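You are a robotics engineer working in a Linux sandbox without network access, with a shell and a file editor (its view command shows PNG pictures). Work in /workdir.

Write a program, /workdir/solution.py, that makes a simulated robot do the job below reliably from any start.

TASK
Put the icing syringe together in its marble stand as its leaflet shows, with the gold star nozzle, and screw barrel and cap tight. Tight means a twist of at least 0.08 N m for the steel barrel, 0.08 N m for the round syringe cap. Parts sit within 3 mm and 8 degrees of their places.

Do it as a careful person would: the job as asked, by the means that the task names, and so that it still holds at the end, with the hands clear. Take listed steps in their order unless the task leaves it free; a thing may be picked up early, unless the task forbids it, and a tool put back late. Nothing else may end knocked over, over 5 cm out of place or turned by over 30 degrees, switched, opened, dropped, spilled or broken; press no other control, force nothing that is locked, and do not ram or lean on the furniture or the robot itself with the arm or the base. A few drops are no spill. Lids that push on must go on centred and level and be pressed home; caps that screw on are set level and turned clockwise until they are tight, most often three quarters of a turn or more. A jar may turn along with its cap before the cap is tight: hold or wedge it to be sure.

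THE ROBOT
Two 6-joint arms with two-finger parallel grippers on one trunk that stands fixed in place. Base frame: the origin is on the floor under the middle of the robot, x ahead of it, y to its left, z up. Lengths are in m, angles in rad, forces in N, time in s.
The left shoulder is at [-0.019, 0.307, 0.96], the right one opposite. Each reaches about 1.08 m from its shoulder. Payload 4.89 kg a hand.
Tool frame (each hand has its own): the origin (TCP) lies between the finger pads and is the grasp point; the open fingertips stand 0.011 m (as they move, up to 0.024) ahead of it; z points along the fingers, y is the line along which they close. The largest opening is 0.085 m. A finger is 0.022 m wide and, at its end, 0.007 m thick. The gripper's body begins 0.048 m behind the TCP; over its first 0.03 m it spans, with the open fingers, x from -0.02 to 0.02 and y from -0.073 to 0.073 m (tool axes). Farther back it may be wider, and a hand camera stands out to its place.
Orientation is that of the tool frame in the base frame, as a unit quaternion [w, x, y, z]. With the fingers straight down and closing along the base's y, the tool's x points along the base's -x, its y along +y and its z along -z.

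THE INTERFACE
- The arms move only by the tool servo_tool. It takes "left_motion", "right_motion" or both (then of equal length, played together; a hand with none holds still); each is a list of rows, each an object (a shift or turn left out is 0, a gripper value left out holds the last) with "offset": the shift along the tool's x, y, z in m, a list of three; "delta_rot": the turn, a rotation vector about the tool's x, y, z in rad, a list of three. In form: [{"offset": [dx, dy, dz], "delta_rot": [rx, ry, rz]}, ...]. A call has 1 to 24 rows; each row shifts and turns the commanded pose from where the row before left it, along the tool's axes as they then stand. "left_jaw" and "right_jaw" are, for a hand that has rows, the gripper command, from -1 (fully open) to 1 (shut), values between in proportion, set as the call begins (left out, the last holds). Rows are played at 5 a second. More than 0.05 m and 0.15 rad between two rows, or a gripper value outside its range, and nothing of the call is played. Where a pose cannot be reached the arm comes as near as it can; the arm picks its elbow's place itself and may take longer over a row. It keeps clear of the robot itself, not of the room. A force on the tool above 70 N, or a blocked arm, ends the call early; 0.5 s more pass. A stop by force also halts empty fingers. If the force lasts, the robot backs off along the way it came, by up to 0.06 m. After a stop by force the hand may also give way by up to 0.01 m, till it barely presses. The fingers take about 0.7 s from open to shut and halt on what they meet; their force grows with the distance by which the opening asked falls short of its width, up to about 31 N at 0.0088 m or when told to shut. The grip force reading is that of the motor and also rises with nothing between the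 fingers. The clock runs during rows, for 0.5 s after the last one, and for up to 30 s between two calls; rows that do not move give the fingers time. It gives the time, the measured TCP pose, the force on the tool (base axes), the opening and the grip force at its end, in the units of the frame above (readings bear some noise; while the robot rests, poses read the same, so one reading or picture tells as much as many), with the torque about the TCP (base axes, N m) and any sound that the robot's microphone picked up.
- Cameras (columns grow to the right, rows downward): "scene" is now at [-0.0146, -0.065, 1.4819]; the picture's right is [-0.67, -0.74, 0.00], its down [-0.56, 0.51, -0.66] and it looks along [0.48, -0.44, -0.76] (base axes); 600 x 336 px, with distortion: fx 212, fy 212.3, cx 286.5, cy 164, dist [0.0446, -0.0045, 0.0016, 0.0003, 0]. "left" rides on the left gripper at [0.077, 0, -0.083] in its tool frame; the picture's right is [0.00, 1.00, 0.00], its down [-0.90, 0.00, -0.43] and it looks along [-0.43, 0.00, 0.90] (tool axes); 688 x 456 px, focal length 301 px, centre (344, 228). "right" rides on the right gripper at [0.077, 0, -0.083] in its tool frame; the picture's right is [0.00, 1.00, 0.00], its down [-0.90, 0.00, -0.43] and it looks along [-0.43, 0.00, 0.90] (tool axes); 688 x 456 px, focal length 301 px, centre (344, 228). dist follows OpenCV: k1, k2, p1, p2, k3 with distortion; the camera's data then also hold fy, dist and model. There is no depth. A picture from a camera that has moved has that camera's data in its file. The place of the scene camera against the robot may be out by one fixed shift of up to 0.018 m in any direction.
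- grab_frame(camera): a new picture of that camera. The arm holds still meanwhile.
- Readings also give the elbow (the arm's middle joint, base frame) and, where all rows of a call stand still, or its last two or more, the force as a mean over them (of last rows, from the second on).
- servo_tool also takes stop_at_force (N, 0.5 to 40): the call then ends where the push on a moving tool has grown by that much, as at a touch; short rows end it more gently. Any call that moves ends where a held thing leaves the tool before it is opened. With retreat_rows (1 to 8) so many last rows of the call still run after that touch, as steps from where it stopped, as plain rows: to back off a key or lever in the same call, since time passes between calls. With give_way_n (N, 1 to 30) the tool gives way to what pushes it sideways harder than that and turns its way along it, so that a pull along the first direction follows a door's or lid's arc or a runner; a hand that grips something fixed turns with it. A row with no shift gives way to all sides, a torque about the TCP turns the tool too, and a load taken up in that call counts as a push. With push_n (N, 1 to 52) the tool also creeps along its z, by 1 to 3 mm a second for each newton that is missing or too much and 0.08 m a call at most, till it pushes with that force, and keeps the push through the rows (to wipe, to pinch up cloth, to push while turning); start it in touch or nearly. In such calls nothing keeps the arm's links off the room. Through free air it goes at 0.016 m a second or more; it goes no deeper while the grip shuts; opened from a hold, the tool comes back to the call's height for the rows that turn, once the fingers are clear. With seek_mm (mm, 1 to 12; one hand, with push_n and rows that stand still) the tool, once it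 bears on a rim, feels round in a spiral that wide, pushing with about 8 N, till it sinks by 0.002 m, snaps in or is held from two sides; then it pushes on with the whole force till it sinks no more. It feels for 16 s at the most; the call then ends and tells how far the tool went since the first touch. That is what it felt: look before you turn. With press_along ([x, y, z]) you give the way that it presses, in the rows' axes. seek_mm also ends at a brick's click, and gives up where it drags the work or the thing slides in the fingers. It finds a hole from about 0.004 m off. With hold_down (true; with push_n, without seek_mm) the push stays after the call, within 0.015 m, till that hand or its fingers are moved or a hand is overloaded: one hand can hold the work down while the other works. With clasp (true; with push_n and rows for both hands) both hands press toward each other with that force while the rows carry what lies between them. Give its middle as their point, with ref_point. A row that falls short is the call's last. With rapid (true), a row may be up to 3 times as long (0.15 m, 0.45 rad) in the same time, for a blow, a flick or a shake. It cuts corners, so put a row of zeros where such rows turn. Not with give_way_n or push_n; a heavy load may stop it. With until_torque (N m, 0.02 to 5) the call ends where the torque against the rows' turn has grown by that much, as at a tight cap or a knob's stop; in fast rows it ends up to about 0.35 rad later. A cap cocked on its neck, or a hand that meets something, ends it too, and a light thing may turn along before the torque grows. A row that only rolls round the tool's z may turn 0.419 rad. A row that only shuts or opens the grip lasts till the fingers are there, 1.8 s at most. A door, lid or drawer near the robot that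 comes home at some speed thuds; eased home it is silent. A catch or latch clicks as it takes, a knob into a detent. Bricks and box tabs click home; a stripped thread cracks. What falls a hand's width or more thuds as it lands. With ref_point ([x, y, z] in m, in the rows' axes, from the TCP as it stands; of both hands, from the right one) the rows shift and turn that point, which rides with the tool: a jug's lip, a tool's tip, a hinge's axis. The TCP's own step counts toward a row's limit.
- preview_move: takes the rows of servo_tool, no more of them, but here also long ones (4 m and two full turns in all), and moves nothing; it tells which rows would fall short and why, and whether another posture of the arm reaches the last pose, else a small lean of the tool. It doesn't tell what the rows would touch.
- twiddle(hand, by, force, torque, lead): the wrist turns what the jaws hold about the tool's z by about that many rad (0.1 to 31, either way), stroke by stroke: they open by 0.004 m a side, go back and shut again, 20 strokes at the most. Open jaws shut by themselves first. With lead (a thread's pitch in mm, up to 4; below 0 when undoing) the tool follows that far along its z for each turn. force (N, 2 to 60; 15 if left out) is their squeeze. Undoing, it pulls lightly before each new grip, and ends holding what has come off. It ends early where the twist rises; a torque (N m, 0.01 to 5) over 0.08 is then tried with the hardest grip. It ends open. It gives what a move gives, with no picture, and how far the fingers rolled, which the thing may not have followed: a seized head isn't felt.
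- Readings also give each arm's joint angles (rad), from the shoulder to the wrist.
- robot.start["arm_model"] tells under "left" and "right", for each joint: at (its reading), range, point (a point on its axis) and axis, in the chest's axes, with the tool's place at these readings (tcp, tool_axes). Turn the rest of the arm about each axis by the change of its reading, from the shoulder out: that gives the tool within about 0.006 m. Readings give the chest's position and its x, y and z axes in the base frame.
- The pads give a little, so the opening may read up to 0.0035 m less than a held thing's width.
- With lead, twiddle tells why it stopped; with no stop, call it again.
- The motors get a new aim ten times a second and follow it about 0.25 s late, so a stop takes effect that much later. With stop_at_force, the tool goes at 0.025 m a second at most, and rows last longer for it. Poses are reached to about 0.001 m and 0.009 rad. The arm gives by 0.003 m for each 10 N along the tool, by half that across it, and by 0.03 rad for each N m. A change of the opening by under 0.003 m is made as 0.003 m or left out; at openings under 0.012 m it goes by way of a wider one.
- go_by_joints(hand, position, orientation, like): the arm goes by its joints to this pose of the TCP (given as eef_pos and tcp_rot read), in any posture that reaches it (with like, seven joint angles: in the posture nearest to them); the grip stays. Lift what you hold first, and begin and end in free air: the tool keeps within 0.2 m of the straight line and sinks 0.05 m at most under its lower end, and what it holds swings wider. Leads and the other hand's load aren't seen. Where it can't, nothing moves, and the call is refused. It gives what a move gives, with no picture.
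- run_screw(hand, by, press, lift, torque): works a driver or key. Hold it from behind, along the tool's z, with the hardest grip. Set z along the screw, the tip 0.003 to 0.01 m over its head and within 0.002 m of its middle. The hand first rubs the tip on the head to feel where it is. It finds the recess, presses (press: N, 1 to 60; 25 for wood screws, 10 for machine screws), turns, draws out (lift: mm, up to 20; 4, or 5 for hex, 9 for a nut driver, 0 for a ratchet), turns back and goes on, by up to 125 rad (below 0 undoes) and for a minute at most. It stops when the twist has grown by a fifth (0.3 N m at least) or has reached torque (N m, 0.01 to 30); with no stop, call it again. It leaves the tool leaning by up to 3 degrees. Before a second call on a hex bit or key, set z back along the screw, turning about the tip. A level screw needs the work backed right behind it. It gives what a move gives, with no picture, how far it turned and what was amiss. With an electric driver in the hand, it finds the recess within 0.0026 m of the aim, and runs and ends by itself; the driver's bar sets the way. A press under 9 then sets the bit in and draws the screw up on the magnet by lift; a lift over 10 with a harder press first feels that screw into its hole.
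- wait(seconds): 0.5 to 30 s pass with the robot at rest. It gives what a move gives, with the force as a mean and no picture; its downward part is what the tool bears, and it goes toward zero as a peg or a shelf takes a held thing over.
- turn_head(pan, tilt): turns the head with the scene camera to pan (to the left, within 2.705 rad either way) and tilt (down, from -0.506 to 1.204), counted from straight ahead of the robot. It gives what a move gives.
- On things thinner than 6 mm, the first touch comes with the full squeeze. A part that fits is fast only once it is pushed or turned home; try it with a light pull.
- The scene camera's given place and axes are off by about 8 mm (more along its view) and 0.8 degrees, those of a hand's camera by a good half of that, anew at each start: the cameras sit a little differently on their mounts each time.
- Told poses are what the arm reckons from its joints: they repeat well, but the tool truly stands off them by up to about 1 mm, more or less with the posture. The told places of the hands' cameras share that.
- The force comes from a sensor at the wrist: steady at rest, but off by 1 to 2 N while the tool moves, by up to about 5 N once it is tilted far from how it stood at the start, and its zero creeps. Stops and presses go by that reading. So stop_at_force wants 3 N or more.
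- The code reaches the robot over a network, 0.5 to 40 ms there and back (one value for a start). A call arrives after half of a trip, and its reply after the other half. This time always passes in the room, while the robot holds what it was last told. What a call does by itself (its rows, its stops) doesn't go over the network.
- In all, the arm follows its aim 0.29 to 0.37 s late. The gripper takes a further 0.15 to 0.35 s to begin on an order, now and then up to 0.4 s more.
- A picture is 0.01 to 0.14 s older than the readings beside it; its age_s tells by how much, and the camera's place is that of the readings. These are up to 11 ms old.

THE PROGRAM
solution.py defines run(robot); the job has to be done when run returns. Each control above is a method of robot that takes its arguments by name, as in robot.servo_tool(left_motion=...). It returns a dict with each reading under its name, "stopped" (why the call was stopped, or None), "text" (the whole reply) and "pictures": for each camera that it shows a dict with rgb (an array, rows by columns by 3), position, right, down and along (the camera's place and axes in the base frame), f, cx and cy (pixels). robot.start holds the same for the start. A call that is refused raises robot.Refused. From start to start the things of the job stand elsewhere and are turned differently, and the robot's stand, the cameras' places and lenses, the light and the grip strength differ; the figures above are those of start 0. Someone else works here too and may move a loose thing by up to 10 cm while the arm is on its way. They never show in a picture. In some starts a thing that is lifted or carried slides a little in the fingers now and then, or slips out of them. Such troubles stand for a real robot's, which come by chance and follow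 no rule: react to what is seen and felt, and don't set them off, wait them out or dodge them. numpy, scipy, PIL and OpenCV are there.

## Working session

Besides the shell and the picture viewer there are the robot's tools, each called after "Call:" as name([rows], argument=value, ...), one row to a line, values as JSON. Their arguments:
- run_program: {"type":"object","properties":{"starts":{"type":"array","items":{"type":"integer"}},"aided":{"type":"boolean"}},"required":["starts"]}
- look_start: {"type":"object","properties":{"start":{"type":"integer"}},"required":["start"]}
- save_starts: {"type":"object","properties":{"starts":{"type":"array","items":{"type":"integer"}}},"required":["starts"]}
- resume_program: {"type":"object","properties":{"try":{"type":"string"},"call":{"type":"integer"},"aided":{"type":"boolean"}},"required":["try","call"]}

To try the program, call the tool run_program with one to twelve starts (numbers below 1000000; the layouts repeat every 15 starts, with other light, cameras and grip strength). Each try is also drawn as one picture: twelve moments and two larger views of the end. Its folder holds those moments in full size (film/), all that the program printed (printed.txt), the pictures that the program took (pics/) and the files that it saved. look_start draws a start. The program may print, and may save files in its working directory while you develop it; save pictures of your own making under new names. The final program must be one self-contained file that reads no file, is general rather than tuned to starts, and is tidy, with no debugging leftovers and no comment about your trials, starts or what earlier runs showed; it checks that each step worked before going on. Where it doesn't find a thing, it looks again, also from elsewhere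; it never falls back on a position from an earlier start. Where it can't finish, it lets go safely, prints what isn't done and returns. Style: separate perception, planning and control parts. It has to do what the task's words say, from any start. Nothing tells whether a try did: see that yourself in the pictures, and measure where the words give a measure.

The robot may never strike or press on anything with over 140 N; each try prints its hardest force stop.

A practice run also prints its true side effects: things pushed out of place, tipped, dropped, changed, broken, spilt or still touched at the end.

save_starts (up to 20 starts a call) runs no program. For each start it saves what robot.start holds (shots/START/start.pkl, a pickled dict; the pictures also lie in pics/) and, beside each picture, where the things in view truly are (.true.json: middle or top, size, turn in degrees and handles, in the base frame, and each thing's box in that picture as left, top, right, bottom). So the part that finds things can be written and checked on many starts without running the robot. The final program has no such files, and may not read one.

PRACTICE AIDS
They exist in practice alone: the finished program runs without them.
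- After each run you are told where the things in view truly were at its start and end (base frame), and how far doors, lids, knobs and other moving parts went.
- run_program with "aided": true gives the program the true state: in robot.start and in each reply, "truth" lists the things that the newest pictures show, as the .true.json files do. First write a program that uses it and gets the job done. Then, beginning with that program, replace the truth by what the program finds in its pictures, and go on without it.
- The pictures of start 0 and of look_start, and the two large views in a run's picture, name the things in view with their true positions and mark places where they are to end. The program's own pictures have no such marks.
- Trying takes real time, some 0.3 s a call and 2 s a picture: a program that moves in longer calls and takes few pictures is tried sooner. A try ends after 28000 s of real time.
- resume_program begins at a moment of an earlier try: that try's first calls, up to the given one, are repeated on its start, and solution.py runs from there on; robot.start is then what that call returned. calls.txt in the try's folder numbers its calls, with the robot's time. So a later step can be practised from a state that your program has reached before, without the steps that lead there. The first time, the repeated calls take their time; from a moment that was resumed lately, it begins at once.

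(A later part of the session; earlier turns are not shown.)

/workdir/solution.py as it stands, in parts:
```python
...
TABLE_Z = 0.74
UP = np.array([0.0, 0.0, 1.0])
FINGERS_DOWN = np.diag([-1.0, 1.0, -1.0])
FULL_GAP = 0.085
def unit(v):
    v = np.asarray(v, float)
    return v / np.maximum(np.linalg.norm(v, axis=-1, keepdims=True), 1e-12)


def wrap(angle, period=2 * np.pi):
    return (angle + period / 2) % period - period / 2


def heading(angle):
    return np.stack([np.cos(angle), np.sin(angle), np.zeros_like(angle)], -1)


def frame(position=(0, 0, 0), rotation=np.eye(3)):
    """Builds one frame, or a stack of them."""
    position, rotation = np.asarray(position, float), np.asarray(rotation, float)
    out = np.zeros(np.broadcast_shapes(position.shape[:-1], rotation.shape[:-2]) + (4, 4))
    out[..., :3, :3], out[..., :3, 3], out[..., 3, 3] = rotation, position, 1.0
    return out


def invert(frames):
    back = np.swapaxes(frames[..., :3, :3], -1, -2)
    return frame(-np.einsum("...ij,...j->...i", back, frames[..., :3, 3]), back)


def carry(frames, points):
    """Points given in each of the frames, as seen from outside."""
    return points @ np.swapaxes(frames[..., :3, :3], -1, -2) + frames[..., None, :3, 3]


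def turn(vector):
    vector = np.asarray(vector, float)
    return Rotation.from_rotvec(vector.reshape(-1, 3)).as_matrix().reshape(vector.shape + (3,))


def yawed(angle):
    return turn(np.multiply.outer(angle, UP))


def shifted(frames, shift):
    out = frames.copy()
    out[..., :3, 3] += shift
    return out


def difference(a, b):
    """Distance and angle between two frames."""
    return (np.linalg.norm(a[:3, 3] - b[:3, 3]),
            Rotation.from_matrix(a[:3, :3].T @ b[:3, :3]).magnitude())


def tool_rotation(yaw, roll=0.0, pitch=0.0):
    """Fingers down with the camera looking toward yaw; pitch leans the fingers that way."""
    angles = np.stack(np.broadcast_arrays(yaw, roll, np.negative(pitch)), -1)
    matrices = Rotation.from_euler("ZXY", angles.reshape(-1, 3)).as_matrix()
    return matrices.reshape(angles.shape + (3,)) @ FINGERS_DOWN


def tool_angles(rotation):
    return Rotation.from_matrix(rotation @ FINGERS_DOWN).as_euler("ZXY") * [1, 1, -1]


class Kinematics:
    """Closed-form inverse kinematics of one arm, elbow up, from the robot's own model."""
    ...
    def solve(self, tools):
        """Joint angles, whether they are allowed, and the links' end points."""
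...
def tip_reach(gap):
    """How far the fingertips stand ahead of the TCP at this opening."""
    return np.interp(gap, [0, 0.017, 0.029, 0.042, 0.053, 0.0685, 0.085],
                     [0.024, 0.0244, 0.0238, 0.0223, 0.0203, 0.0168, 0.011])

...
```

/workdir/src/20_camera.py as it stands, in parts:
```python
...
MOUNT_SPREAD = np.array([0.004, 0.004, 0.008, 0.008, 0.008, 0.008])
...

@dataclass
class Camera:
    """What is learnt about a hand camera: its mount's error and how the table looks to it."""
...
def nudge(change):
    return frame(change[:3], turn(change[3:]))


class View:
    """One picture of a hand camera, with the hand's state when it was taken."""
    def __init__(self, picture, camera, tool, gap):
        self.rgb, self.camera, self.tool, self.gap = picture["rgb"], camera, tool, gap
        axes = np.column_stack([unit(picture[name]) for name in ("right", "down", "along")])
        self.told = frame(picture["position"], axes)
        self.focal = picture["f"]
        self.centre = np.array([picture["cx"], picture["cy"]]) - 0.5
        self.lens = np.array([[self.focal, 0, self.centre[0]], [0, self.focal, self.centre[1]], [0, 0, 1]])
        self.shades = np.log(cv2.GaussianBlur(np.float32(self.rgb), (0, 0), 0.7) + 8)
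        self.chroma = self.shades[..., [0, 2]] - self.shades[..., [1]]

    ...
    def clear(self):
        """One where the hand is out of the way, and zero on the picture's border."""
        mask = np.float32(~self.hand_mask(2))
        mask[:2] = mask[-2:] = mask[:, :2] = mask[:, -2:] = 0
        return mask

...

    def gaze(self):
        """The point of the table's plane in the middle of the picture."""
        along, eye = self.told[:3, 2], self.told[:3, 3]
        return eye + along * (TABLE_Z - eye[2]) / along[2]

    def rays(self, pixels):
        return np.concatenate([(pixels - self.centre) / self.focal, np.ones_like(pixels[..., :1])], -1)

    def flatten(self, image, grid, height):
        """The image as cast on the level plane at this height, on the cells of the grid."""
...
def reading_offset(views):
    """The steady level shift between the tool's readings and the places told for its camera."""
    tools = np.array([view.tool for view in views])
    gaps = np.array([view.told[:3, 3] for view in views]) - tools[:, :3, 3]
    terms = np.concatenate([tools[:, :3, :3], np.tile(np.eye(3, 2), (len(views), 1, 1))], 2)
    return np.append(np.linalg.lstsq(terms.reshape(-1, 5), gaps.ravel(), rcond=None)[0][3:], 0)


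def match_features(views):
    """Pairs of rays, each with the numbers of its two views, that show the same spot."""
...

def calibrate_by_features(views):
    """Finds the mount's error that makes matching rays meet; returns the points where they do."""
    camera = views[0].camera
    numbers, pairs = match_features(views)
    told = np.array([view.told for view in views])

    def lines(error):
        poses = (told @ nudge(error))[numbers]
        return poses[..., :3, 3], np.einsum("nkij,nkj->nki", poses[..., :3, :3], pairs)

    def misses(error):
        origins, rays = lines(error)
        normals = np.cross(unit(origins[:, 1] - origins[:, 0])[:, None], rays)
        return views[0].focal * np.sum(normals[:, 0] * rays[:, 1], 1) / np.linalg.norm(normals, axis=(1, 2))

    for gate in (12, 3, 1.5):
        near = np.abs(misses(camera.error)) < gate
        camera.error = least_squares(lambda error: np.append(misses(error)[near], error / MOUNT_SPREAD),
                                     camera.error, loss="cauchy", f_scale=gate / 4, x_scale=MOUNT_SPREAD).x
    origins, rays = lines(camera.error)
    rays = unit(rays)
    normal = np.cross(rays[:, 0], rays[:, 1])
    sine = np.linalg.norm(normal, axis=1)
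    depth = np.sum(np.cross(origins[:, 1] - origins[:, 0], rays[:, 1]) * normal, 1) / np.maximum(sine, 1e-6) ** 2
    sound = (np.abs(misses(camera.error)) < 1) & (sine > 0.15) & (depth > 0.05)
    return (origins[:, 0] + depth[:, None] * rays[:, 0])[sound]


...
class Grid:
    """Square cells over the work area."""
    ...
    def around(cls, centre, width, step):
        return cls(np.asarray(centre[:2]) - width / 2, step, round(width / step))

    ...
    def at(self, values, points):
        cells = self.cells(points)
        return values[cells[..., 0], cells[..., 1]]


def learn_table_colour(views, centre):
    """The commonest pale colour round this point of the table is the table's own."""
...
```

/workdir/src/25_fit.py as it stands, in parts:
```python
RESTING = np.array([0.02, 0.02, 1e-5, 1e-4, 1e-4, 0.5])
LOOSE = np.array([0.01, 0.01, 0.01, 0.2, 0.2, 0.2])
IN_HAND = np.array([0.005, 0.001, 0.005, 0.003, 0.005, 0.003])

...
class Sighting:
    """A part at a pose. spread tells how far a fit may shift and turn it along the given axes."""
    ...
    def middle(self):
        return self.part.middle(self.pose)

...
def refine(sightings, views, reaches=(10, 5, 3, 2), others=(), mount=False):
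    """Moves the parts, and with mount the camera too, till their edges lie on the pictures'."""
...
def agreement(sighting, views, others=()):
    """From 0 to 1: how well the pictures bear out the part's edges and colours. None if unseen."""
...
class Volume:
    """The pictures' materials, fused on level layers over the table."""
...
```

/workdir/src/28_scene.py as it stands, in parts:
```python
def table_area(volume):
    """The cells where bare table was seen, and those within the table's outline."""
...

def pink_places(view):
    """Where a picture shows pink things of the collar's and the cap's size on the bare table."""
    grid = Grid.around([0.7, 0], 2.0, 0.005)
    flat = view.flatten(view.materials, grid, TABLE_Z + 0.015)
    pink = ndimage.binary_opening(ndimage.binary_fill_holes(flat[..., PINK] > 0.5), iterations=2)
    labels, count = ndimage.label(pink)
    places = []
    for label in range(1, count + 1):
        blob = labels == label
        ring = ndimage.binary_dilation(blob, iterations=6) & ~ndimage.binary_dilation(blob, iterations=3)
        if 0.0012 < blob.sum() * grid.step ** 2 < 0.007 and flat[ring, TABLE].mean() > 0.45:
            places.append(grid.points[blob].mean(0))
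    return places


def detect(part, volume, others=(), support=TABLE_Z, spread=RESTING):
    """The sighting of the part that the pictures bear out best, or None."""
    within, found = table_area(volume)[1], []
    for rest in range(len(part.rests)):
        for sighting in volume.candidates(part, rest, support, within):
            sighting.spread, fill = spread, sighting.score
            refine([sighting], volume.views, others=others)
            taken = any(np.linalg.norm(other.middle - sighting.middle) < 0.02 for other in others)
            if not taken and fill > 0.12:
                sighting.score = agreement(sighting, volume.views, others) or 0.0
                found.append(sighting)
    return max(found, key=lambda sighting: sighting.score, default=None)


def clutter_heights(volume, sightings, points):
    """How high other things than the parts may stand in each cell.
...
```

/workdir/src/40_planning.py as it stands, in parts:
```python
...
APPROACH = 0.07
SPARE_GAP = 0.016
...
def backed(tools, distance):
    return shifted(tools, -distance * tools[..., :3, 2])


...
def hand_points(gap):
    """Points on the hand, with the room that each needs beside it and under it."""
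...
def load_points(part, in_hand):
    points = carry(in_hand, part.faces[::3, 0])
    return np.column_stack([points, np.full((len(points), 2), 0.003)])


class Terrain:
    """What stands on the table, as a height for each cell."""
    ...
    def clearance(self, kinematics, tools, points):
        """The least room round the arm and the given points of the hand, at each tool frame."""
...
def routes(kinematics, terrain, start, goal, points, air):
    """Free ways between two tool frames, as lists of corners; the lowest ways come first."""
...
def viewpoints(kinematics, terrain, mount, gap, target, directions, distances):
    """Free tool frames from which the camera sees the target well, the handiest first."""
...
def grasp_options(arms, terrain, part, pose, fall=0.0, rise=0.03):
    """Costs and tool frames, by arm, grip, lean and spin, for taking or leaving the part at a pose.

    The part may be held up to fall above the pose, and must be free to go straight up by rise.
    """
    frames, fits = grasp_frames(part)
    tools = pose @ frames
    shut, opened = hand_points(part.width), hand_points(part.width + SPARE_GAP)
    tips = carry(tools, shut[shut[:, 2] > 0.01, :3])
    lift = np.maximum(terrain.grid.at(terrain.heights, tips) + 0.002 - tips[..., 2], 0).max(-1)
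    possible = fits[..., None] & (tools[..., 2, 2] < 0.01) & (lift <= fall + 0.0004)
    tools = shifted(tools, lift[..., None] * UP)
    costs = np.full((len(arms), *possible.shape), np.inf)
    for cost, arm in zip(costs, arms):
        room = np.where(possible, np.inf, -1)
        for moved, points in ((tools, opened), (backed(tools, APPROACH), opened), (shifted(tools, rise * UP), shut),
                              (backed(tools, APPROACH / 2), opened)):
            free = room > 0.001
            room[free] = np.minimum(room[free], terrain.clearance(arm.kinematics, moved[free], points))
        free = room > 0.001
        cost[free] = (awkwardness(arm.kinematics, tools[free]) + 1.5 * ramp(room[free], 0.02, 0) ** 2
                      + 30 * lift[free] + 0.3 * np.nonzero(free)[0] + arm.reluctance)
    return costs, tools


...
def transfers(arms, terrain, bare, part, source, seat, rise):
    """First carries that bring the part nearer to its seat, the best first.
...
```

```bash
cd /workdir && python3 - <<'E'
s=open('/workdir/src/40_planning.py').read()
s=s.replace(" + arm.reluctance)",")")
open('/workdir/src/40_planning.py','w').write(s)
s=open('/workdir/src/20_camera.py').read()
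a=s.index('def calibrate_by_features'); b=s.index('@dataclass\nclass Grid')
s=s[:a]+'''class Features:
    """Spots that were recognised in two views each."""

    def __init__(self, views):
        self.views = views
        self.numbers, self.pairs = match_features(views)

    def lines(self, error):
        poses = (np.array([view.told for view in self.views]) @ nudge(error))[self.numbers]
        return poses[..., :3, 3], np.einsum("nkij,nkj->nki", poses[..., :3, :3], self.pairs)

    def misses(self, error):
        """By how many pixels the two rays to each spot pass each other."""
        origins, rays = self.lines(error)
        normals = np.cross(unit(origins[:, 1] - origins[:, 0])[:, None], rays)
        return self.views[0].focal * np.sum(normals[:, 0] * rays[:, 1], 1) / np.linalg.norm(normals, axis=(1, 2))

    def mount_error(self):
        """The error of the camera's mount with which the rays meet best."""
        best = np.zeros(6)
        for gate in (12, 3, 1.5):
            near = np.abs(self.misses(best)) < gate
            best = least_squares(lambda error: np.append(self.misses(error)[near], error / MOUNT_SPREAD),
                                 best, loss="cauchy", f_scale=gate / 4, x_scale=MOUNT_SPREAD).x
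        return best

    def points(self):
        error = self.views[0].camera.error
        origins, rays = self.lines(error)
        rays = unit(rays)
        normal = np.cross(rays[:, 0], rays[:, 1])
        sine = np.maximum(np.linalg.norm(normal, axis=1), 1e-6)
        depth = np.sum(np.cross(origins[:, 1] - origins[:, 0], rays[:, 1]) * normal, 1) / sine ** 2
        sound = (np.abs(self.misses(error)) < 1.5) & (sine > 0.15) & (depth > 0.05)
        return (origins[:, 0] + depth[:, None] * rays[:, 0])[sound]


'''+s[b:]
a=s.index('    def gaze(self)'); b=s.index('    def rays(self')
s=s[:a]+s[b:]
open('/workdir/src/20_camera.py','w').write(s)
open('/workdir/dev/common.py','a').write('''def calibrate_by_features(V):
    F=Features(V); V[0].camera.error=F.mount_error(); return F.points()
''')
s=open('/workdir/dev/t_det.py').read(); print('gaze' in s)
E
cat > src/50_control.py <<'E'


# ======================================================================================
# CONTROL: moving, gripping and feeling with one arm
# ======================================================================================

ROWS_PER_CALL = 24
THREAD_LEAD = 0.003 / (2 * np.pi)
SNUG, TIGHT = 0.06, 0.2


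class Mishap(Exception):
    """A step went otherwise than planned; the job looks again and tries anew."""


def rows_through(frames):
    steps = invert(frames[:-1]) @ frames[1:]
    turns = Rotation.from_matrix(steps[:, :3, :3]).as_rotvec()
    return [{"offset": step[:3, 3].tolist(), "delta_rot": rotation.tolist()} for step, rotation in zip(steps, turns)]


class Arm:
    def __init__(self, robot, side):
        self.robot, self.side, self.reply = robot, side, robot.start
        self.kinematics, self.camera = Kinematics(robot.start, side), Camera()
        self.offset, self.mount, self.calibrated = np.zeros(3), None, False
        self.holding = None

    def read(self, name):
        return np.array(self.reply[f"{self.side}_{name}"], float)

    @property
    def tool(self):
        rotation = Rotation.from_quat(np.roll(self.read("tcp_rot"), -1)).as_matrix()
        return frame(self.read("eef_pos") + self.offset, rotation)

    @property
    def gap(self):
        return float(self.read("finger_gap"))

    @property
    def twist(self):
        """The torque that resists a clockwise turn about the fingers' direction."""
        return -self.read("moment") @ self.tool[:3, 2]

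    def look(self):
        view = View(self.robot.grab_frame(camera=self.side)["pictures"][self.side], self.camera, self.tool, self.gap)
        self.mount = invert(view.tool) @ view.pose
        return view

    def servo(self, rows, gap=None, **options):
        """Plays one call. Tells whether the touch or twist asked for has ended it."""
        options[f"{self.side}_motion"] = rows
        if gap is not None:
            options[f"{self.side}_jaw"] = float(np.clip(1 - 2 * gap / FULL_GAP, -1, 1))
        try:
            self.reply = self.robot.servo_tool(**options)
        except self.robot.Refused as refusal:
            raise Mishap(f"a move was refused: {refusal}") from refusal
        stop = self.reply["stopped"]
        if self.holding and self.gap < self.holding.width - 0.006:
            part, self.holding = self.holding, None
            raise Mishap(f"the {part.name} slipped out of the fingers")
        if stop and "as was asked" not in stop:
            raise Mishap(f"a move was stopped: {stop}")
        return bool(stop)

    def play(self, frames, gap=None, **options):
        for first in range(0, len(frames), ROWS_PER_CALL):
            if self.servo(rows_through(np.array([self.tool, *frames[first:first + ROWS_PER_CALL]])), gap, **options):
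                return True
        return False

    def can_follow(self, corners):
        """Asks the robot whether it would keep clear of itself on the way through these frames."""
        path = self.kinematics.path([self.tool, *corners], 0.04, 0.13)
        picks = np.unique(np.linspace(0, len(path) - 1, ROWS_PER_CALL + 1).round().astype(int))
        try:
            preview = self.robot.preview_move(**{f"{self.side}_motion": rows_through(path[picks])})
        except self.robot.Refused:
            return False
        return "short" not in preview["text"]

    def move(self, *corners, gap=None):
        """Goes through the frames, with a pause in each, and checks that it has arrived."""
        frames, last = [], self.tool
        for corner in corners:
            if max(difference(last, corner)) > 0.002 or corner is corners[-1]:
                frames += [*self.kinematics.path([last, corner], 0.03 if self.holding else 0.04, 0.13)[1:], corner]
                last = corner
        self.play(frames, gap)
        distance, angle = difference(self.tool, corners[-1])
        if distance > 0.006 or angle > 0.04:
            raise Mishap("the hand did not arrive")

    def feel(self, goal, force=5.0):
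        """Goes slowly toward the frame. Tells whether it touched something first."""
        return self.play(self.kinematics.path([self.tool, goal], 0.004, 0.03)[1:], stop_at_force=force)

    def seek(self, width=4.0, force=8.0):
        """Presses the held part down and feels round for the hole."""
        down = self.tool[:3, :3].T @ -UP
        self.servo([{}] * 3, push_n=force, seek_mm=width, press_along=down.tolist())

    def set_gap(self, gap):
        self.holding = None
        self.servo([{}] * 2, gap)

    def grip(self, part):
        self.set_gap(0.0)
        if abs(self.gap - part.width) > 0.004:
            raise Mishap(f"the fingers did not close on the {part.name}")
        self.holding = part

    def wind(self, angle, step, **options):
        """Turns clockwise and follows the thread down."""
        count = int(np.clip(np.ceil(angle / step), 1, ROWS_PER_CALL))
        step = min(step, angle / count)
        advance = 0.0 if "push_n" in options else THREAD_LEAD * step
        return self.servo([{"offset": [0, 0, advance], "delta_rot": [0, 0, step]}] * count, **options)
E
cat > src/60_job.py <<'E'


# ======================================================================================
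# THE JOB
# ======================================================================================

SURVEY_Z = 1.05
# ahead of and to the left of the work's centre, then yaw and pitch, as seen from the arm's base
SURVEY = [(0, 0, -2.4, -0.45), (-0.03, 0.14, -1.7, -0.1), (-0.22, 0.18, -0.8, 0.3), (-0.12, 0, 0, 0),
          (-0.2, 0, 0, 0.45), (-0.2, -0.2, 0.8, 0.25), (-0.03, -0.14, 1.7, -0.1), (0, 0, 2.5, -0.4)]
RECEIVER = {COLLAR: STAND, NOZZLE: COLLAR, BARREL: COLLAR, PLUNGER: BARREL, CAP: BARREL}
LEAST_SCORE = {STAND: 0.55, COLLAR: 0.5, NOZZLE: 0.35, BARREL: 0.5, PLUNGER: 0.45, CAP: 0.6}
HOVER = 0.012
END_OVER_END = frame(BARREL.length * UP, turn([0, np.pi, 0]))


class Job:
    def __init__(self, robot):
        self.arms = [Arm(robot, side) for side in ("right", "left")]
        self.arm = self.centre = self.grid = self.clutter = self.bare = None
        self.seen, self.done = {}, []
        self.barrel_read = False

    # ---- getting about ----

    def others(self, part):
        return [sighting for other, sighting in self.seen.items() if other is not part]

    def terrain(self, without=None):
        return Terrain(self.grid, self.clutter, self.others(without))

    def travel(self, goal, gap):
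        """Takes the empty hand to the frame by a free way. Tells whether there was one."""
        arm = self.arm
        points = np.concatenate([hand_points(gap), hand_points(round(arm.gap, 2))])
        for corners in itertools.islice(routes(arm.kinematics, self.terrain(), arm.tool, goal, points, 0.04), 4):
            if arm.can_follow(corners):
                arm.move(*corners, gap=gap)
                return True
        return False

    def rise(self):
        """Takes the hand up to where nothing on the table reaches."""
        arm, tool = self.arm, self.arm.tool
        inward = unit((arm.kinematics.base - tool[:3, 3]) * [1, 1, 0])
        if tool[2, 3] > SURVEY_Z - 0.01:
            return
        goals = [frame([*(tool[:3, 3] + way * inward)[:2], SURVEY_Z], tool_rotation(tool_angles(tool[:3, :3])[0]))
                 for way in (0, 0.06, 0.12, 0.2, -0.08)]
        goals = [goal for goal in goals if arm.kinematics.solve(goal)[1]]
        if self.grid is None or not any(self.travel(goal, round(arm.gap, 2)) for goal in goals):
            arm.move(shifted(tool, 0.05 * UP), *goals[:1])

    def use(self, arm):
        """Parks the other arm at its side."""
        if arm is not self.arm:
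            if self.arm:
                self.rise()
            for self.arm in sorted(self.arms, key=lambda other: other is arm):
                self.rise()
                if self.arm is not arm:
                    side = -self.arm.kinematics.sign
                    self.arm.move(frame([0.36, 0.62 * side, 1.12], tool_rotation(0.5 * side)), gap=FULL_GAP)

    def view_from(self, goals, gap):
        """A picture from the first of the frames that the hand can get to, or None."""
        return self.arm.look() if any(self.travel(goal, gap) for goal in goals[:6]) else None

    def close_views(self, target, elevation, distances, count=2):
        """Pictures of a point from sides well apart."""
        arm, terrain, gap = self.arm, self.terrain(), 0.07
        directions = np.cos(elevation) * heading(np.radians(np.arange(0, 360, 30))) + np.sin(elevation) * UP
        goals = viewpoints(arm.kinematics, terrain, arm.mount, gap, target, directions, distances)
        views = []
        while len(views) < count and (view := self.view_from(goals, gap)):
            views.append(view)
            sides = unit(((goals @ arm.mount)[:, :3, 3] - target) * [1, 1, 0])
            goals = goals[sides @ unit((view.pose[:3, 3] - target) * [1, 1, 0]) < -0.1]
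        return views

    # ---- finding things ----

    def find_work(self):
        """Looks from high up for the pink parts, and takes the free table round them as the work's centre."""
        for yaw, arm in itertools.product((0, 0.6, -0.6), self.arms):
            self.use(arm)
            side = -arm.kinematics.sign
            arm.move(frame([0.5, 0.25 * side, 1.15], tool_rotation(yaw, 0, 0.15)), gap=FULL_GAP)
            view = arm.look()
            for spot in ([0.68, 0.05 * side], [0.58, 0.5 * side]):
                self.centre = work_centre(view, spot)
                if self.centre is not None:
                    return self.use(min(self.arms, key=lambda arm: np.linalg.norm(self.centre - arm.kinematics.base[:2])
                                        + 0.1 * (arm is not self.arm)))
        raise Mishap("the parts are nowhere in sight")

    def survey_views(self, centre):
        arm, views = self.arm, []
        self.rise()
        facing = np.arctan2(*(centre - arm.kinematics.base[:2])[::-1])
        nothing = Terrain(Grid.around(centre, 0.1, 0.05), np.full((2, 2), TABLE_Z), [])
        for ahead, left, yaw, pitch in SURVEY:
            shifts = np.array(sorted(np.arange(-0.3, 0.2, 0.02), key=abs))
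            places = [*centre, SURVEY_Z] + (ahead + shifts[:, None]) * heading(facing) + left * heading(facing + np.pi / 2)
            goals = frame(places, tool_rotation(facing + yaw, 0, pitch))
            for goal in goals[nothing.clearance(arm.kinematics, goals, hand_points(FULL_GAP)) > 0][:9:3]:
                if arm.can_follow([goal]):
                    arm.move(goal, gap=FULL_GAP)
                    views.append(arm.look())
                    break
        if len(views) < 3:
            raise Mishap("the table could not be seen from enough sides")
        return views

    def survey(self):
        """Finds the parts and the clutter afresh, and looks further round while a part is missing."""
        arm, views = self.arm, self.survey_views(self.centre)
        self.grid = Grid.around(self.centre, 1.2, 0.005)
        if not arm.calibrated:
            shift = reading_offset(views)
            arm.offset = arm.offset + shift
            for view in views:
                view.tool = shifted(view.tool, shift)
            arm.camera.error = Features(views).mount_error()
            learn_table_colour(views, self.centre)
        for elsewhere in ([0, 0.25], [0, -0.25], [0.2, 0], None):
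            volume = Volume(views, self.grid)
            self.identify(volume)
            missing = [part.name for part in [STAND, *ASSEMBLY] if part not in self.seen]
            if not missing or elsewhere is None:
                break
            views = views[:len(SURVEY)] + self.survey_views(self.centre + elsewhere)
        if not arm.calibrated:
            refine(list(self.seen.values()), views, (3, 2, 2), mount=True)
        self.clutter = clutter_heights(volume, list(self.seen.values()), Features(views).points())
        self.bare = table_area(volume)[0]
        if missing:
            raise LookupError("not found: " + ", ".join(missing))
        if not arm.calibrated:
            views += self.close_views(self.seen[STAND].middle, 1.2, [0.2, 0.24, 0.3])
            refine(list(self.seen.values()), views, (3, 2, 2), mount=True)
            arm.calibrated = True
        self.centre = np.mean([sighting.middle[:2] for sighting in self.seen.values()], 0)

    def identify(self, volume):
        """Finds the stand with what sits in it, then the loose parts."""
        before, self.seen = self.seen, {}
        stand = detect(STAND, volume)
        if stand is None or stand.score < LEAST_SCORE[STAND]:
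            return
        self.seen[STAND] = stand
        for part in self.done:
            self.seen[part] = Sighting(part, shifted(stand.pose, (part.seat - part.thread) * UP))
        for part in ASSEMBLY[len(self.done):]:
            found = [detect(part, volume, self.others(part))]
            if part is ASSEMBLY[len(self.done)] and part in before:
                found.append(self.sight_in_seat(part, volume.views))
            best = max(filter(None, found), key=lambda sighting: sighting.score, default=None)
            if best and best.score >= LEAST_SCORE[part]:
                self.seen[part] = best
        self.barrel_read = False

    def seat(self, part):
        """The part's frame once it is set in place, on the axis of the part that takes it."""
        stand = self.seen[STAND].pose
        return frame([*self.seen[RECEIVER[part]].middle[:2], stand[2, 3] + part.seat], stand[:3, :3])

    def sight_in_seat(self, part, views):
        sighting = Sighting(part, self.seat(part), LOOSE)
        refine([sighting], views, (6, 4, 3, 2), self.others(part))
        sighting.score = agreement(sighting, views, self.others(part)) or 0.0
        return sighting

    def is_seated(self, part):
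        sighting = self.seen[part]
        off = sighting.middle - part.middle(self.seat(part))
        return (np.linalg.norm(off[:2]) < 0.005 and -0.004 - part.thread < off[2] < 0.004
                and sighting.tilt < np.radians(7))

    def track(self, part, views, limit, extra=()):
        """Measures a part again where it was last seen."""
        old, others = self.seen[part], [*self.others(part), *extra]
        new = Sighting(part, old.pose)
        refine([new], views, (8, 5, 3, 2), others)
        score = agreement(new, views, others)
        if score is None:
            return old
        if score < 0.6 * LEAST_SCORE[part] or np.linalg.norm(new.middle - old.middle) > limit:
            raise Mishap(f"the {part.name} is no longer where it was")
        self.seen[part] = new
        return new

    def read_barrel(self):
        """Looks into the barrel's mouths: the chamfered one has to come on top."""
        arm, terrain, evidence = self.arm, self.terrain(BARREL), 0.0
        for end in (1, 0):
            pose = self.seen[BARREL].pose
            mouth, outward = pose[:3, 3] + end * BARREL.length * pose[:3, 2], (2 * end - 1) * pose[:3, 2]
            directions = unit(np.cos(0.9) * heading(np.radians(np.arange(0, 360, 15))) + np.sin(0.9) * UP)
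            directions = directions[np.argsort(-directions @ outward)]
            directions = directions[directions @ outward > 0.45]
            view = self.view_from(viewpoints(arm.kinematics, self.terrain(), arm.mount, 0.07, mouth + 0.012 * outward,
                                             directions, [0.17, 0.2, 0.24]), 0.07)
            if view:
                depth, weight = mouth_chamfer(self.track(BARREL, [view], 0.006).pose, end, view)
                evidence += (2 * end - 1) * weight * np.clip(depth - 0.0008, -0.001, 0.001)
        if evidence < 0:
            self.seen[BARREL].pose = self.seen[BARREL].pose @ END_OVER_END
        self.barrel_read = True

    # ---- handling parts ----

    def entry(self, part):
        """The height at which the part's foot hangs clear over what is assembled."""
        return HOVER + max(self.seen[other].pose[2, 3] + other.length for other in [STAND, *self.done])

    def begin_transfer(self, part):
        """Chooses how to carry the part, and brings the open hand before it."""
        terrain, source, seat = self.terrain(part), self.seen[part].pose, self.seat(part)
        bare, rise = self.grid.at(self.bare, terrain.grid.points), self.entry(part) - seat[2, 3]
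        for arms in ([self.arm], self.arms):
            for transfer in itertools.islice(transfers(arms, terrain, bare, part, source, seat, rise), 0, 120, 3):
                if transfer.arm is not self.arm:
                    self.use(transfer.arm)
                    self.survey()
                    return None
                in_hand = invert(transfer.take) @ source
                way = self.carry_route(part, transfer, transfer.take, in_hand, terrain)
                before = backed(transfer.take, APPROACH)
                if way and self.travel(before, part.width + SPARE_GAP):
                    if self.arm.can_follow([transfer.take, *way, transfer.leave]):
                        return transfer
        raise Mishap(f"there is no way to take the {part.name}")

    def carry_route(self, part, transfer, tool, in_hand, terrain):
        """The way from the grasp to where the part hangs over its target, or None."""
        kinematics = self.arm.kinematics
        points = np.concatenate([hand_points(part.width), load_points(part, in_hand)])
        lifts = shifted(np.array([tool] * 8), np.linspace(0.015, 0.12, 8)[:, None] * UP)
        lifts = lifts[terrain.clearance(kinematics, lifts, points) >= 0]
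        over = self.hover(part, transfer, in_hand)
        way = next(routes(kinematics, terrain, lifts[0], over, points, 0.008), None) if len(lifts) else None
        return way and [lifts[0], *way]

    def hover(self, part, transfer, in_hand):
        """The tool's frame with the part straight over its target."""
        goal = self.aim(part, transfer, in_hand)
        return shifted(goal, (self.entry(part) - self.seat(part)[2, 3] if transfer.final else 0.02) * UP)

    def aim(self, part, transfer, in_hand):
        """The tool's frame that puts the part, as it sits in the hand, on its target."""
        target = self.seat(part) if transfer.final else transfer.target
        planned = transfer.leave @ in_hand
        spin = np.arctan2(*(target[:3, :3].T @ planned[:3, 0])[1::-1])
        if part.spin_period:
            spin -= wrap(spin, part.spin_period)
        return target @ frame(rotation=yawed(spin)) @ invert(in_hand)

    def sight_in_hand(self, part, in_hand, view):
        """The held part's frame in the tool's frame, as one picture shows it."""
        spread = IN_HAND * [1, 1, 1, *[1 if part.length > 0.1 else 0.01] * 3]
        sighting = Sighting(part, view.tool @ in_hand, spread, view.tool[:3, :3])
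        refine([sighting], [view], (14, 9, 5, 3, 2))
        return invert(view.tool) @ sighting.pose, agreement(sighting, [view]) or 0.0

    def pick(self, part, transfer):
        """Takes the part; returns its frame in the hand, and that frame as the camera shows it."""
        arm, planned = self.arm, invert(transfer.take) @ self.seen[part].pose
        goal = self.track(part, [arm.look()], 0.006).pose @ invert(planned)
        if difference(backed(goal, APPROACH), arm.tool)[0] > 0.002:
            arm.move(backed(goal, APPROACH))
        if arm.feel(goal):
            raise Mishap(f"the fingers touched something beside the {part.name}")
        pose = self.track(part, [arm.look()], 0.003).pose
        arm.grip(part)
        # The pads centre and square the part; it keeps its place and its lean between them.
        found = invert(arm.tool) @ pose
        lean = Rotation.from_matrix(found[:3, :3] @ planned[:3, :3].T).as_rotvec() * [0, 1, 0]
        contact = invert(planned)[2, 3] * UP
        rotation = turn(lean) @ planned[:3, :3]
        in_hand = frame(carry(found, contact[None])[0] * [1, 0, 1] - rotation @ contact, rotation)
        return in_hand, self.sight_in_hand(part, in_hand, arm.look())[0]

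    def transfer(self, part):
        """Carries the part to its seat, or to a place from where it can be taken better."""
        transfer = self.begin_transfer(part)
        if transfer is None:
            return
        arm = self.arm
        gripped, shown = self.pick(part, transfer)
        way = self.carry_route(part, transfer, arm.tool, gripped, self.terrain(part))
        if not way:
            raise Mishap(f"there is no way to carry the {part.name}")
        arm.move(*way)
        for attempt in range(4):
            view = arm.look()
            now, score = self.sight_in_hand(part, shown, view)
            in_hand = now @ invert(shown) @ gripped
            if transfer.final:
                self.track(RECEIVER[part], [view], 0.005, [Sighting(part, view.tool @ in_hand)])
            arm.move(self.hover(part, transfer, in_hand))
            if self.lower(part, transfer, in_hand):
                break
            arm.move(self.hover(part, transfer, in_hand))
        else:
            raise Mishap(f"the {part.name} does not go in")
        self.seen[part] = Sighting(part, arm.tool @ in_hand if transfer.final else self.aim(part, transfer, in_hand) @ in_hand)
        self.let_go(part)
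        if transfer.final:
            self.inspect(part)

    def lower(self, part, transfer, in_hand):
        """Lowers the held part till it bears. Tells whether it got down to its target."""
        arm, goal = self.arm, self.aim(part, transfer, in_hand)
        touched = arm.feel(shifted(goal, -(0.003 + part.thread) * UP), 4.0)
        allowed = 0.004 + (max(transfer.leave[2, 3] - goal[2, 3], 0) if transfer.final else 0.004)
        if touched and arm.tool[2, 3] - goal[2, 3] > allowed and transfer.final:
            arm.seek()
            arm.feel(shifted(arm.tool, (goal[2, 3] - arm.tool[2, 3] - 0.003 - part.thread) * UP), 4.0)
        if part.fall and arm.tool[2, 3] - goal[2, 3] <= allowed:
            arm.move(shifted(arm.tool, 0.0015 * UP))
        return arm.tool[2, 3] - goal[2, 3] <= allowed + 0.002 * bool(part.fall)

    def let_go(self, part):
        self.arm.set_gap(part.width + SPARE_GAP)
        self.arm.move(backed(self.arm.tool, APPROACH))

    def inspect(self, part):
        """Measures the part in its seat, and what it sits in, from two sides."""
        top = part.middle(self.seat(part)) + part.length / 2 * UP
        views = self.close_views(top, 1.1, [0.17, 0.2, 0.24, 0.3])
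        self.seen[part] = Sighting(part, self.seat(part))
        for other in {STAND, RECEIVER[part]}:
            self.track(other, views, 0.01)
        self.seen[part] = self.sight_in_seat(part, views)
        if self.seen[part].score < 0.6 * LEAST_SCORE[part] or not self.is_seated(part):
            raise Mishap(f"the {part.name} does not sit in its place")

    def stroke_range(self, part):
        """The tool's frames, in clockwise order, through which the hand can turn the seated part."""
        height, depth = part.grips[-1 if part is BARREL else 0]
        place = self.seat(part)[:3, 3] + (height + tip_reach(part.width) - depth) * UP
        kinematics, terrain = self.arm.kinematics, self.terrain(part)
        facing = kinematics.sign * kinematics.solve(frame(place, FINGERS_DOWN))[0][0]
        tools = frame(place, tool_rotation(facing - np.arange(-2.8, 2.81, 0.1)))
        points = hand_points(part.width + SPARE_GAP)
        free = np.minimum(*(terrain.clearance(kinematics, frames, points)
                            for frames in (tools, backed(tools, APPROACH)))) > 0.003
        labels, count = ndimage.label(free)
        return tools[labels == 1 + np.bincount(labels)[1:].argmax()] if count else tools[:0]

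    def screw(self, part):
        """Turns the part clockwise, stroke by stroke, till it is tight. Tells whether it got so."""
        arm, tools = self.arm, self.stroke_range(part)
        while len(tools) > 10 and not (self.travel(backed(tools[0], APPROACH), part.width + SPARE_GAP)
                                       and arm.can_follow(tools[::5])):
            tools = tools[3:-3]
        if len(tools) <= 10:
            raise Mishap(f"there is no room to turn the {part.name}")
        start = shifted(tools[0], (self.track(part, [arm.look()], 0.005).middle - tools[0][:3, 3]) * [1, 1, 0])
        if arm.feel(start):
            raise Mishap(f"the fingers touched something beside the {part.name}")
        stroke, turned = 0.1 * (len(tools) - 1), 0.0
        while turned < 16:
            slack = arm.twist
            arm.grip(part)
            used = 0.0
            while used < stroke - 0.05 and arm.twist - slack < TIGHT:
                before = arm.read("joint angles")[-1]
                if turned + used == 0:
                    arm.wind(0.5, 0.1, push_n=6.0, until_torque=SNUG)
                elif arm.twist - slack > SNUG:
                    arm.wind(0.03, 0.03)
                else:
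                    arm.wind(stroke - used, 0.06, until_torque=SNUG)
                used += max(abs(arm.read("joint angles")[-1] - before), 0.01)
            turned += used
            if arm.twist - slack >= TIGHT:
                self.let_go(part)
                return True
            arm.set_gap(part.width + SPARE_GAP)
            arm.move(frame(arm.tool[:3, 3], start[:3, :3]))
        self.let_go(part)
        return False

    # ---- the order of work ----

    def advance(self, part):
        """Does what the part needs next."""
        if not self.is_seated(part):
            if part is BARREL and not self.barrel_read:
                self.read_barrel()
            self.transfer(part)
            return
        if part.thread:
            tight = self.screw(part)
            self.inspect(part)
            if not tight and part is BARREL:
                self.seen[part].pose = self.seen[part].pose @ END_OVER_END
                self.barrel_read = True
                return
            if not tight or self.seen[part].pose[2, 3] > self.seat(part)[2, 3] - part.thread + 0.003:
                raise Mishap(f"the {part.name} has not gone down its thread")
        self.seen[part].spread = RESTING
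        self.done.append(part)

    def back_off(self):
        """Sets down what the hand holds and draws the hand back."""
        arm = self.arm
        if arm.holding:
            arm.feel(shifted(arm.tool, -0.2 * UP), 4.0)
        arm.set_gap(min(arm.gap + SPARE_GAP, FULL_GAP))
        if arm.tool[2, 3] < SURVEY_Z - APPROACH:
            arm.feel(backed(arm.tool, 0.05))
        self.rise()

    def work(self):
        mishaps, lost = 0, True
        for _ in range(40):
            try:
                if lost:
                    if self.centre is None:
                        self.find_work()
                    else:
                        self.back_off()
                    self.survey()
                    lost = False
                if len(self.done) == len(ASSEMBLY):
                    return
                self.advance(ASSEMBLY[len(self.done)])
            except Mishap as mishap:
                print(f"Looking again: {mishap}.")
                mishaps, lost = mishaps + 1, True
                if mishaps > 10:
                    return


def run(robot):
    job = Job(robot)
    try:
        job.work()
    except LookupError as error:
        print(f"Giving up: {error}.")
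    try:
        job.back_off() if job.arm.holding else job.rise()
    except Mishap as mishap:
        print(f"The hand could not be drawn back: {mishap}.")
    left = [part.name for part in ASSEMBLY if part not in job.done]
    print("Not done: " + ", ".join(left) + "." if left else "The syringe is assembled; barrel and cap are tight.")
E
python3 - <<'E'
s=open('/workdir/src/28_scene.py').read()
a=s.index('def pink_places'); b=s.index('def detect(')
s=s[:a]+'''def work_centre(picture, tool, gap, spot):
    """The middle of the bare table round the pink parts, if that spot is table and they show."""
    view, grid = View(picture, Camera(), tool, gap), Grid.around([0.7, 0], 2.0, 0.005)
    learn_table_colour([view], spot)
    flat = view.flatten(view.materials * view.clear[..., None], grid, TABLE_Z + 0.015)
    labels, count = ndimage.label(ndimage.binary_opening(ndimage.binary_fill_holes(flat[..., PINK] > 0.5), iterations=2))
    places = []
    for label in range(1, count + 1):
        blob = labels == label
        ring = ndimage.binary_dilation(blob, iterations=6) & ~ndimage.binary_dilation(blob, iterations=3)
        if 0.0012 < blob.sum() * grid.step ** 2 < 0.007 and flat[ring, TABLE].mean() > 0.45:
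            places.append(grid.points[blob].mean(0))
    if not places:
        return None
    near = np.linalg.norm(grid.points - np.median(places, 0), axis=-1) < 0.3
    return grid.points[near & (flat[..., TABLE] > 0.5)].mean(0)


'''+s[b:]
open('/workdir/src/28_scene.py','w').write(s)
s=open('/workdir/src/60_job.py').read()
s=s.replace("self.centre = work_centre(view, spot)","self.centre = work_centre(view.picture, view.tool, view.gap, spot)")
open('/workdir/src/60_job.py','w').write(s)
s=open('/workdir/src/20_camera.py').read()
s=s.replace('''        self.rgb, self.camera, self.tool, self.gap = picture["rgb"], camera, tool, gap
''','''        self.picture, self.rgb, self.camera, self.tool, self.gap = picture, picture["rgb"], camera, tool, gap
''')
open('/workdir/src/20_camera.py','w').write(s)
s=open('/workdir/src/25_fit.py').read()
s=s.replace("IN_HAND = np.array([0.005, 0.001, 0.005, 0.003, 0.005, 0.003])","IN_HAND = np.array([0.005, 0.0002, 0.005, 0.002, 0.01, 0.002])")
open('/workdir/src/25_fit.py','w').write(s)
E
cat > dev/debug.py <<'E'


# ---- development wrapper (not in the final file) ----
import pickle as _pk, time as _tm, traceback as _tb
_NAMES={'marble syringe stand':STAND,'six-sided collar':COLLAR,'star nozzle':NOZZLE,'steel barrel':BARREL,'plunger':PLUNGER,'round syringe cap':CAP}
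_LOG=[]; _T={}; _VIEWS=[]; _S={'t':0,'tag':''}
def _l(*a): _LOG.append('%6.1f '%_S['t']+' '.join(str(np.round(x,1).tolist()) if isinstance(x,np.ndarray) else ('%.2f'%x if isinstance(x,float) else str(x)) for x in a))
def _err(s): return (s.middle-_T[s.part]['centre'])*1000 if s.part in _T else ''
class _R:
    def __init__(s,r): s.r=r; s.start=r.start; s.Refused=r.Refused
    def __getattr__(s,n):
        def f(**k):
            g=getattr(s.r,n)(**k)
            for t in g.get('truth') or []:
                if t['name'] in _NAMES: _T[_NAMES[t['name']]]=t
            _S['t']=g.get('time',_S['t'])
            if n=='preview_move' and ('short' in g['text'] or 'pv' not in _S): _S['pv']=1; _l('PREVIEW',{q:v for q,v in g.items() if q!='text'},g['text'][:400])
            return g
        return f
def _wrap(cls,name,after):
    old=getattr(cls,name)
    def new(self,*a,**k):
        tag=_S['tag']
        if cls is Job and name not in('track','travel'): _S['tag']=name+' '+(a[0].name if a and isinstance(a[0],Part) else '')
        try: r=old(self,*a,**k)
        except Mishap as m:
            if not hasattr(m,'l'): m.l=1; _l('MISHAP in',_S['tag'],m,{p.name:(t['centre'],t['tilt']) for p,t in _T.items()})
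            raise
        finally: _S['tag']=tag
        after(self,r,*a,**k); return r
    setattr(cls,name,new)
def _servo(s,r,rows,gap=None,**k):
    if k: _l('  servo',len(rows),k,'stop' if r else '','tcp',s.tool[:3,3]*1000,'F',s.read('wrist_force'),'tw %.3f'%s.twist,'q6 %.2f'%s.read('joint angles')[-1],'g %.1f'%(s.gap*1000),s.reply['text'][:300] if 'seek_mm' in k else '')
    elif s.holding and len(rows)==1: _l('  step tw %.3f'%s.twist,'q6 %.2f'%s.read('joint angles')[-1],'F',s.read('wrist_force'))
_wrap(Arm,'servo',_servo)
_wrap(Arm,'grip',lambda s,r,p:_l('grip',p.name,'g %.1f'%(s.gap*1000),'F',s.read('wrist_force'),'tw %.3f'%s.twist))
_wrap(Arm,'look',lambda s,v:_VIEWS.append(dict(tag=_S['tag'],pic=dict(v.picture),tool=v.tool,gap=v.gap,side=s.side,error=s.camera.error.copy(),colour=s.camera.table_colour,time=_S['t'],truth=list(_T.values()),seen={p.name:q.pose.copy() for p,q in _S['job'].seen.items()})))
_wrap(Job,'find_work',lambda s,r:_l('centre',s.centre*1000,s.arm.side))
_wrap(Job,'identify',lambda s,r,v:_l('identify',len(v.views),*[x for q in s.seen.values() for x in('|',q.part.name[-3:],float(q.score),'t%d'%np.degrees(q.tilt),_err(q))]))
_wrap(Job,'survey',lambda s,r:_l('survey cam',s.arm.camera.error*1000,'stand',_err(s.seen[STAND]),'cpu',_tm.process_time()))
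_wrap(Job,'track',lambda s,r,p,v,*a:_l('track',p.name,_S['tag'][:8],agreement(r,v,[*s.others(p),*(a[1] if a[1:] else ())]),_err(r),'at',r.middle[:2]*1000))
_wrap(Job,'sight_in_seat',lambda s,r,p,v:_l('inseat',p.name,len(v),float(r.score),'off',(r.middle-p.middle(s.seat(p)))*1000,'tilt',float(np.degrees(r.tilt)),'err',_err(r),_T.get(p,{}).get('tilt')))
_wrap(Job,'sight_in_hand',lambda s,r,p,ih,v:_l('inhand',p.name,float(r[1]),'d',(p.middle(r[0])-p.middle(ih))*1000,'rot',np.degrees(Rotation.from_matrix(r[0][:3,:3]@ih[:3,:3].T).as_rotvec()),'true',(carry(invert(v.tool),np.array([_T[p]['centre']]))[0]-p.middle(ih))*1000 if p in _T else ''))
_wrap(Job,'begin_transfer',lambda s,t,p:t and _l('TRANSFER',p.name,t.arm.side,t.final,np.degrees(tool_angles(t.take[:3,:3])),np.degrees(tool_angles(t.leave[:3,:3]))))
_wrap(Job,'lower',lambda s,r,p,t,ih:_l('lower',r,'foot-target',((s.arm.tool@ih)[:3,3]-(s.aim(p,t,ih)@ih)[:3,3])*1000,'F',s.arm.read('wrist_force')))
_wrap(Job,'read_barrel',lambda s,r:_l('barrel dir',float(s.seen[BARREL].pose[:3,2]@heading(np.radians(_T[BARREL]['yaw']))) if BARREL in _T else ''))
_wrap(Job,'travel',lambda s,r,*a:r or _l('no way'))
for _n in('screw','pick','transfer','inspect','back_off','advance'): _wrap(Job,_n,lambda s,r,*a,_n=_n:_n=='screw' and _l('SCREWED',r))
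_mc=mouth_chamfer
def mouth_chamfer(*a):
    r=_mc(*a); _l('chamfer end',a[1],float(r[0]*1000),float(r[1])); return r
_init=Job.__init__
def _i(s,r): _init(s,r); _S['job']=s
Job.__init__=_i
_run=run
def run(robot):
    try: _run(_R(robot))
    except Exception: print(_tb.format_exc()[-900:])
    _l('END cpu',_tm.process_time(),len(_VIEWS),'pictures')
    open('log.txt','w').write('\n'.join(_LOG)+'\n'); _pk.dump(dict(views=_VIEWS,start=dict(robot.start)),open('views.pkl','wb'))
E
cat > build.sh <<'E'
#!/bin/bash
cd /workdir; cat src/*.py > solution.py; for f in "$@"; do cat dev/$f.py >> solution.py; done; python3 -c "import ast;ast.parse(open('solution.py').read())" && wc -l solution.py
E
chmod +x build.sh; ./build.sh debug; python3 -c "import solution"; df -h /workdir | tail -1
```

```text
False
1613 solution.py
/dev/vda        252G  2.3G   79G   3% /
```

Call:
run_program(starts=[5], aided=true)

```text
start 5: the program ran to its end; ended at 704 s after 476 calls; force stops 0; side effects: none; picture: runs/011_start5/film.png
truly, at the start (base frame, m): marble syringe stand middle [0.567, -0.481, 0.765], turned 175.0 degrees; six-sided collar middle [0.429, -0.379, 0.754], turned 151.0 degrees; star nozzle middle [0.534, -0.374, 0.759], turned -85.0 degrees; plunger middle [0.72, -0.669, 0.809], turned 23.0 degrees; steel barrel middle [0.423, -0.559, 0.762], turned -61.0 degrees; round syringe cap middle [0.52, -0.635, 0.749], turned 180.0 degrees; nozzle block middle [0.655, -0.36, 0.758], turned -90.0 degrees; plain nozzle middle [0.685, -0.36, 0.767], turned -90.0 degrees; hulled strawberry middle [0.465, -0.821, 0.761], turned -90.0 degrees; hulled strawberry middle [0.525, -0.821, 0.761], turned 120.0 degrees
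truly, at the end (base frame, m): marble syringe stand middle [0.567, -0.481, 0.765], turned 175.0 degrees; six-sided collar middle [0.567, -0.482, 0.79], turned 175.0 degrees; star nozzle middle [0.567, -0.481, 0.771], turned -141.0 degrees; plunger middle [0.72, -0.669, 0.809], turned 23.0 degrees; steel barrel middle [0.581, -0.394, 0.786], turned 129.0 degrees; round syringe cap middle [0.52, -0.635, 0.749], turned 180.0 degrees; plain nozzle middle [0.686, -0.36, 0.767], turned -90.0 degrees; nozzle block middle [0.656, -0.36, 0.758], turned -90.0 degrees; icing syringe leaflet middle [0.894, -0.564, 0.873], turned -91.0 degrees
Looking again: the barrel is no longer where it was.
Looking again: the barrel is no longer where it was.
Looking again: the barrel does not go in.
Looking again: the barrel is no longer where it was.
Looking again: the barrel is no longer where it was.
Looking again: the barrel is no longer where it was.
Looking again: the barrel is no longer where it was.
Looking again: there is no way to take the barrel.
Looking again: the barrel is no longer where it was.
Looking again: the barrel is no longer where it was.
Looking again: the barrel is no longer where it was.
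Not done: barrel, plunger, cap.
```

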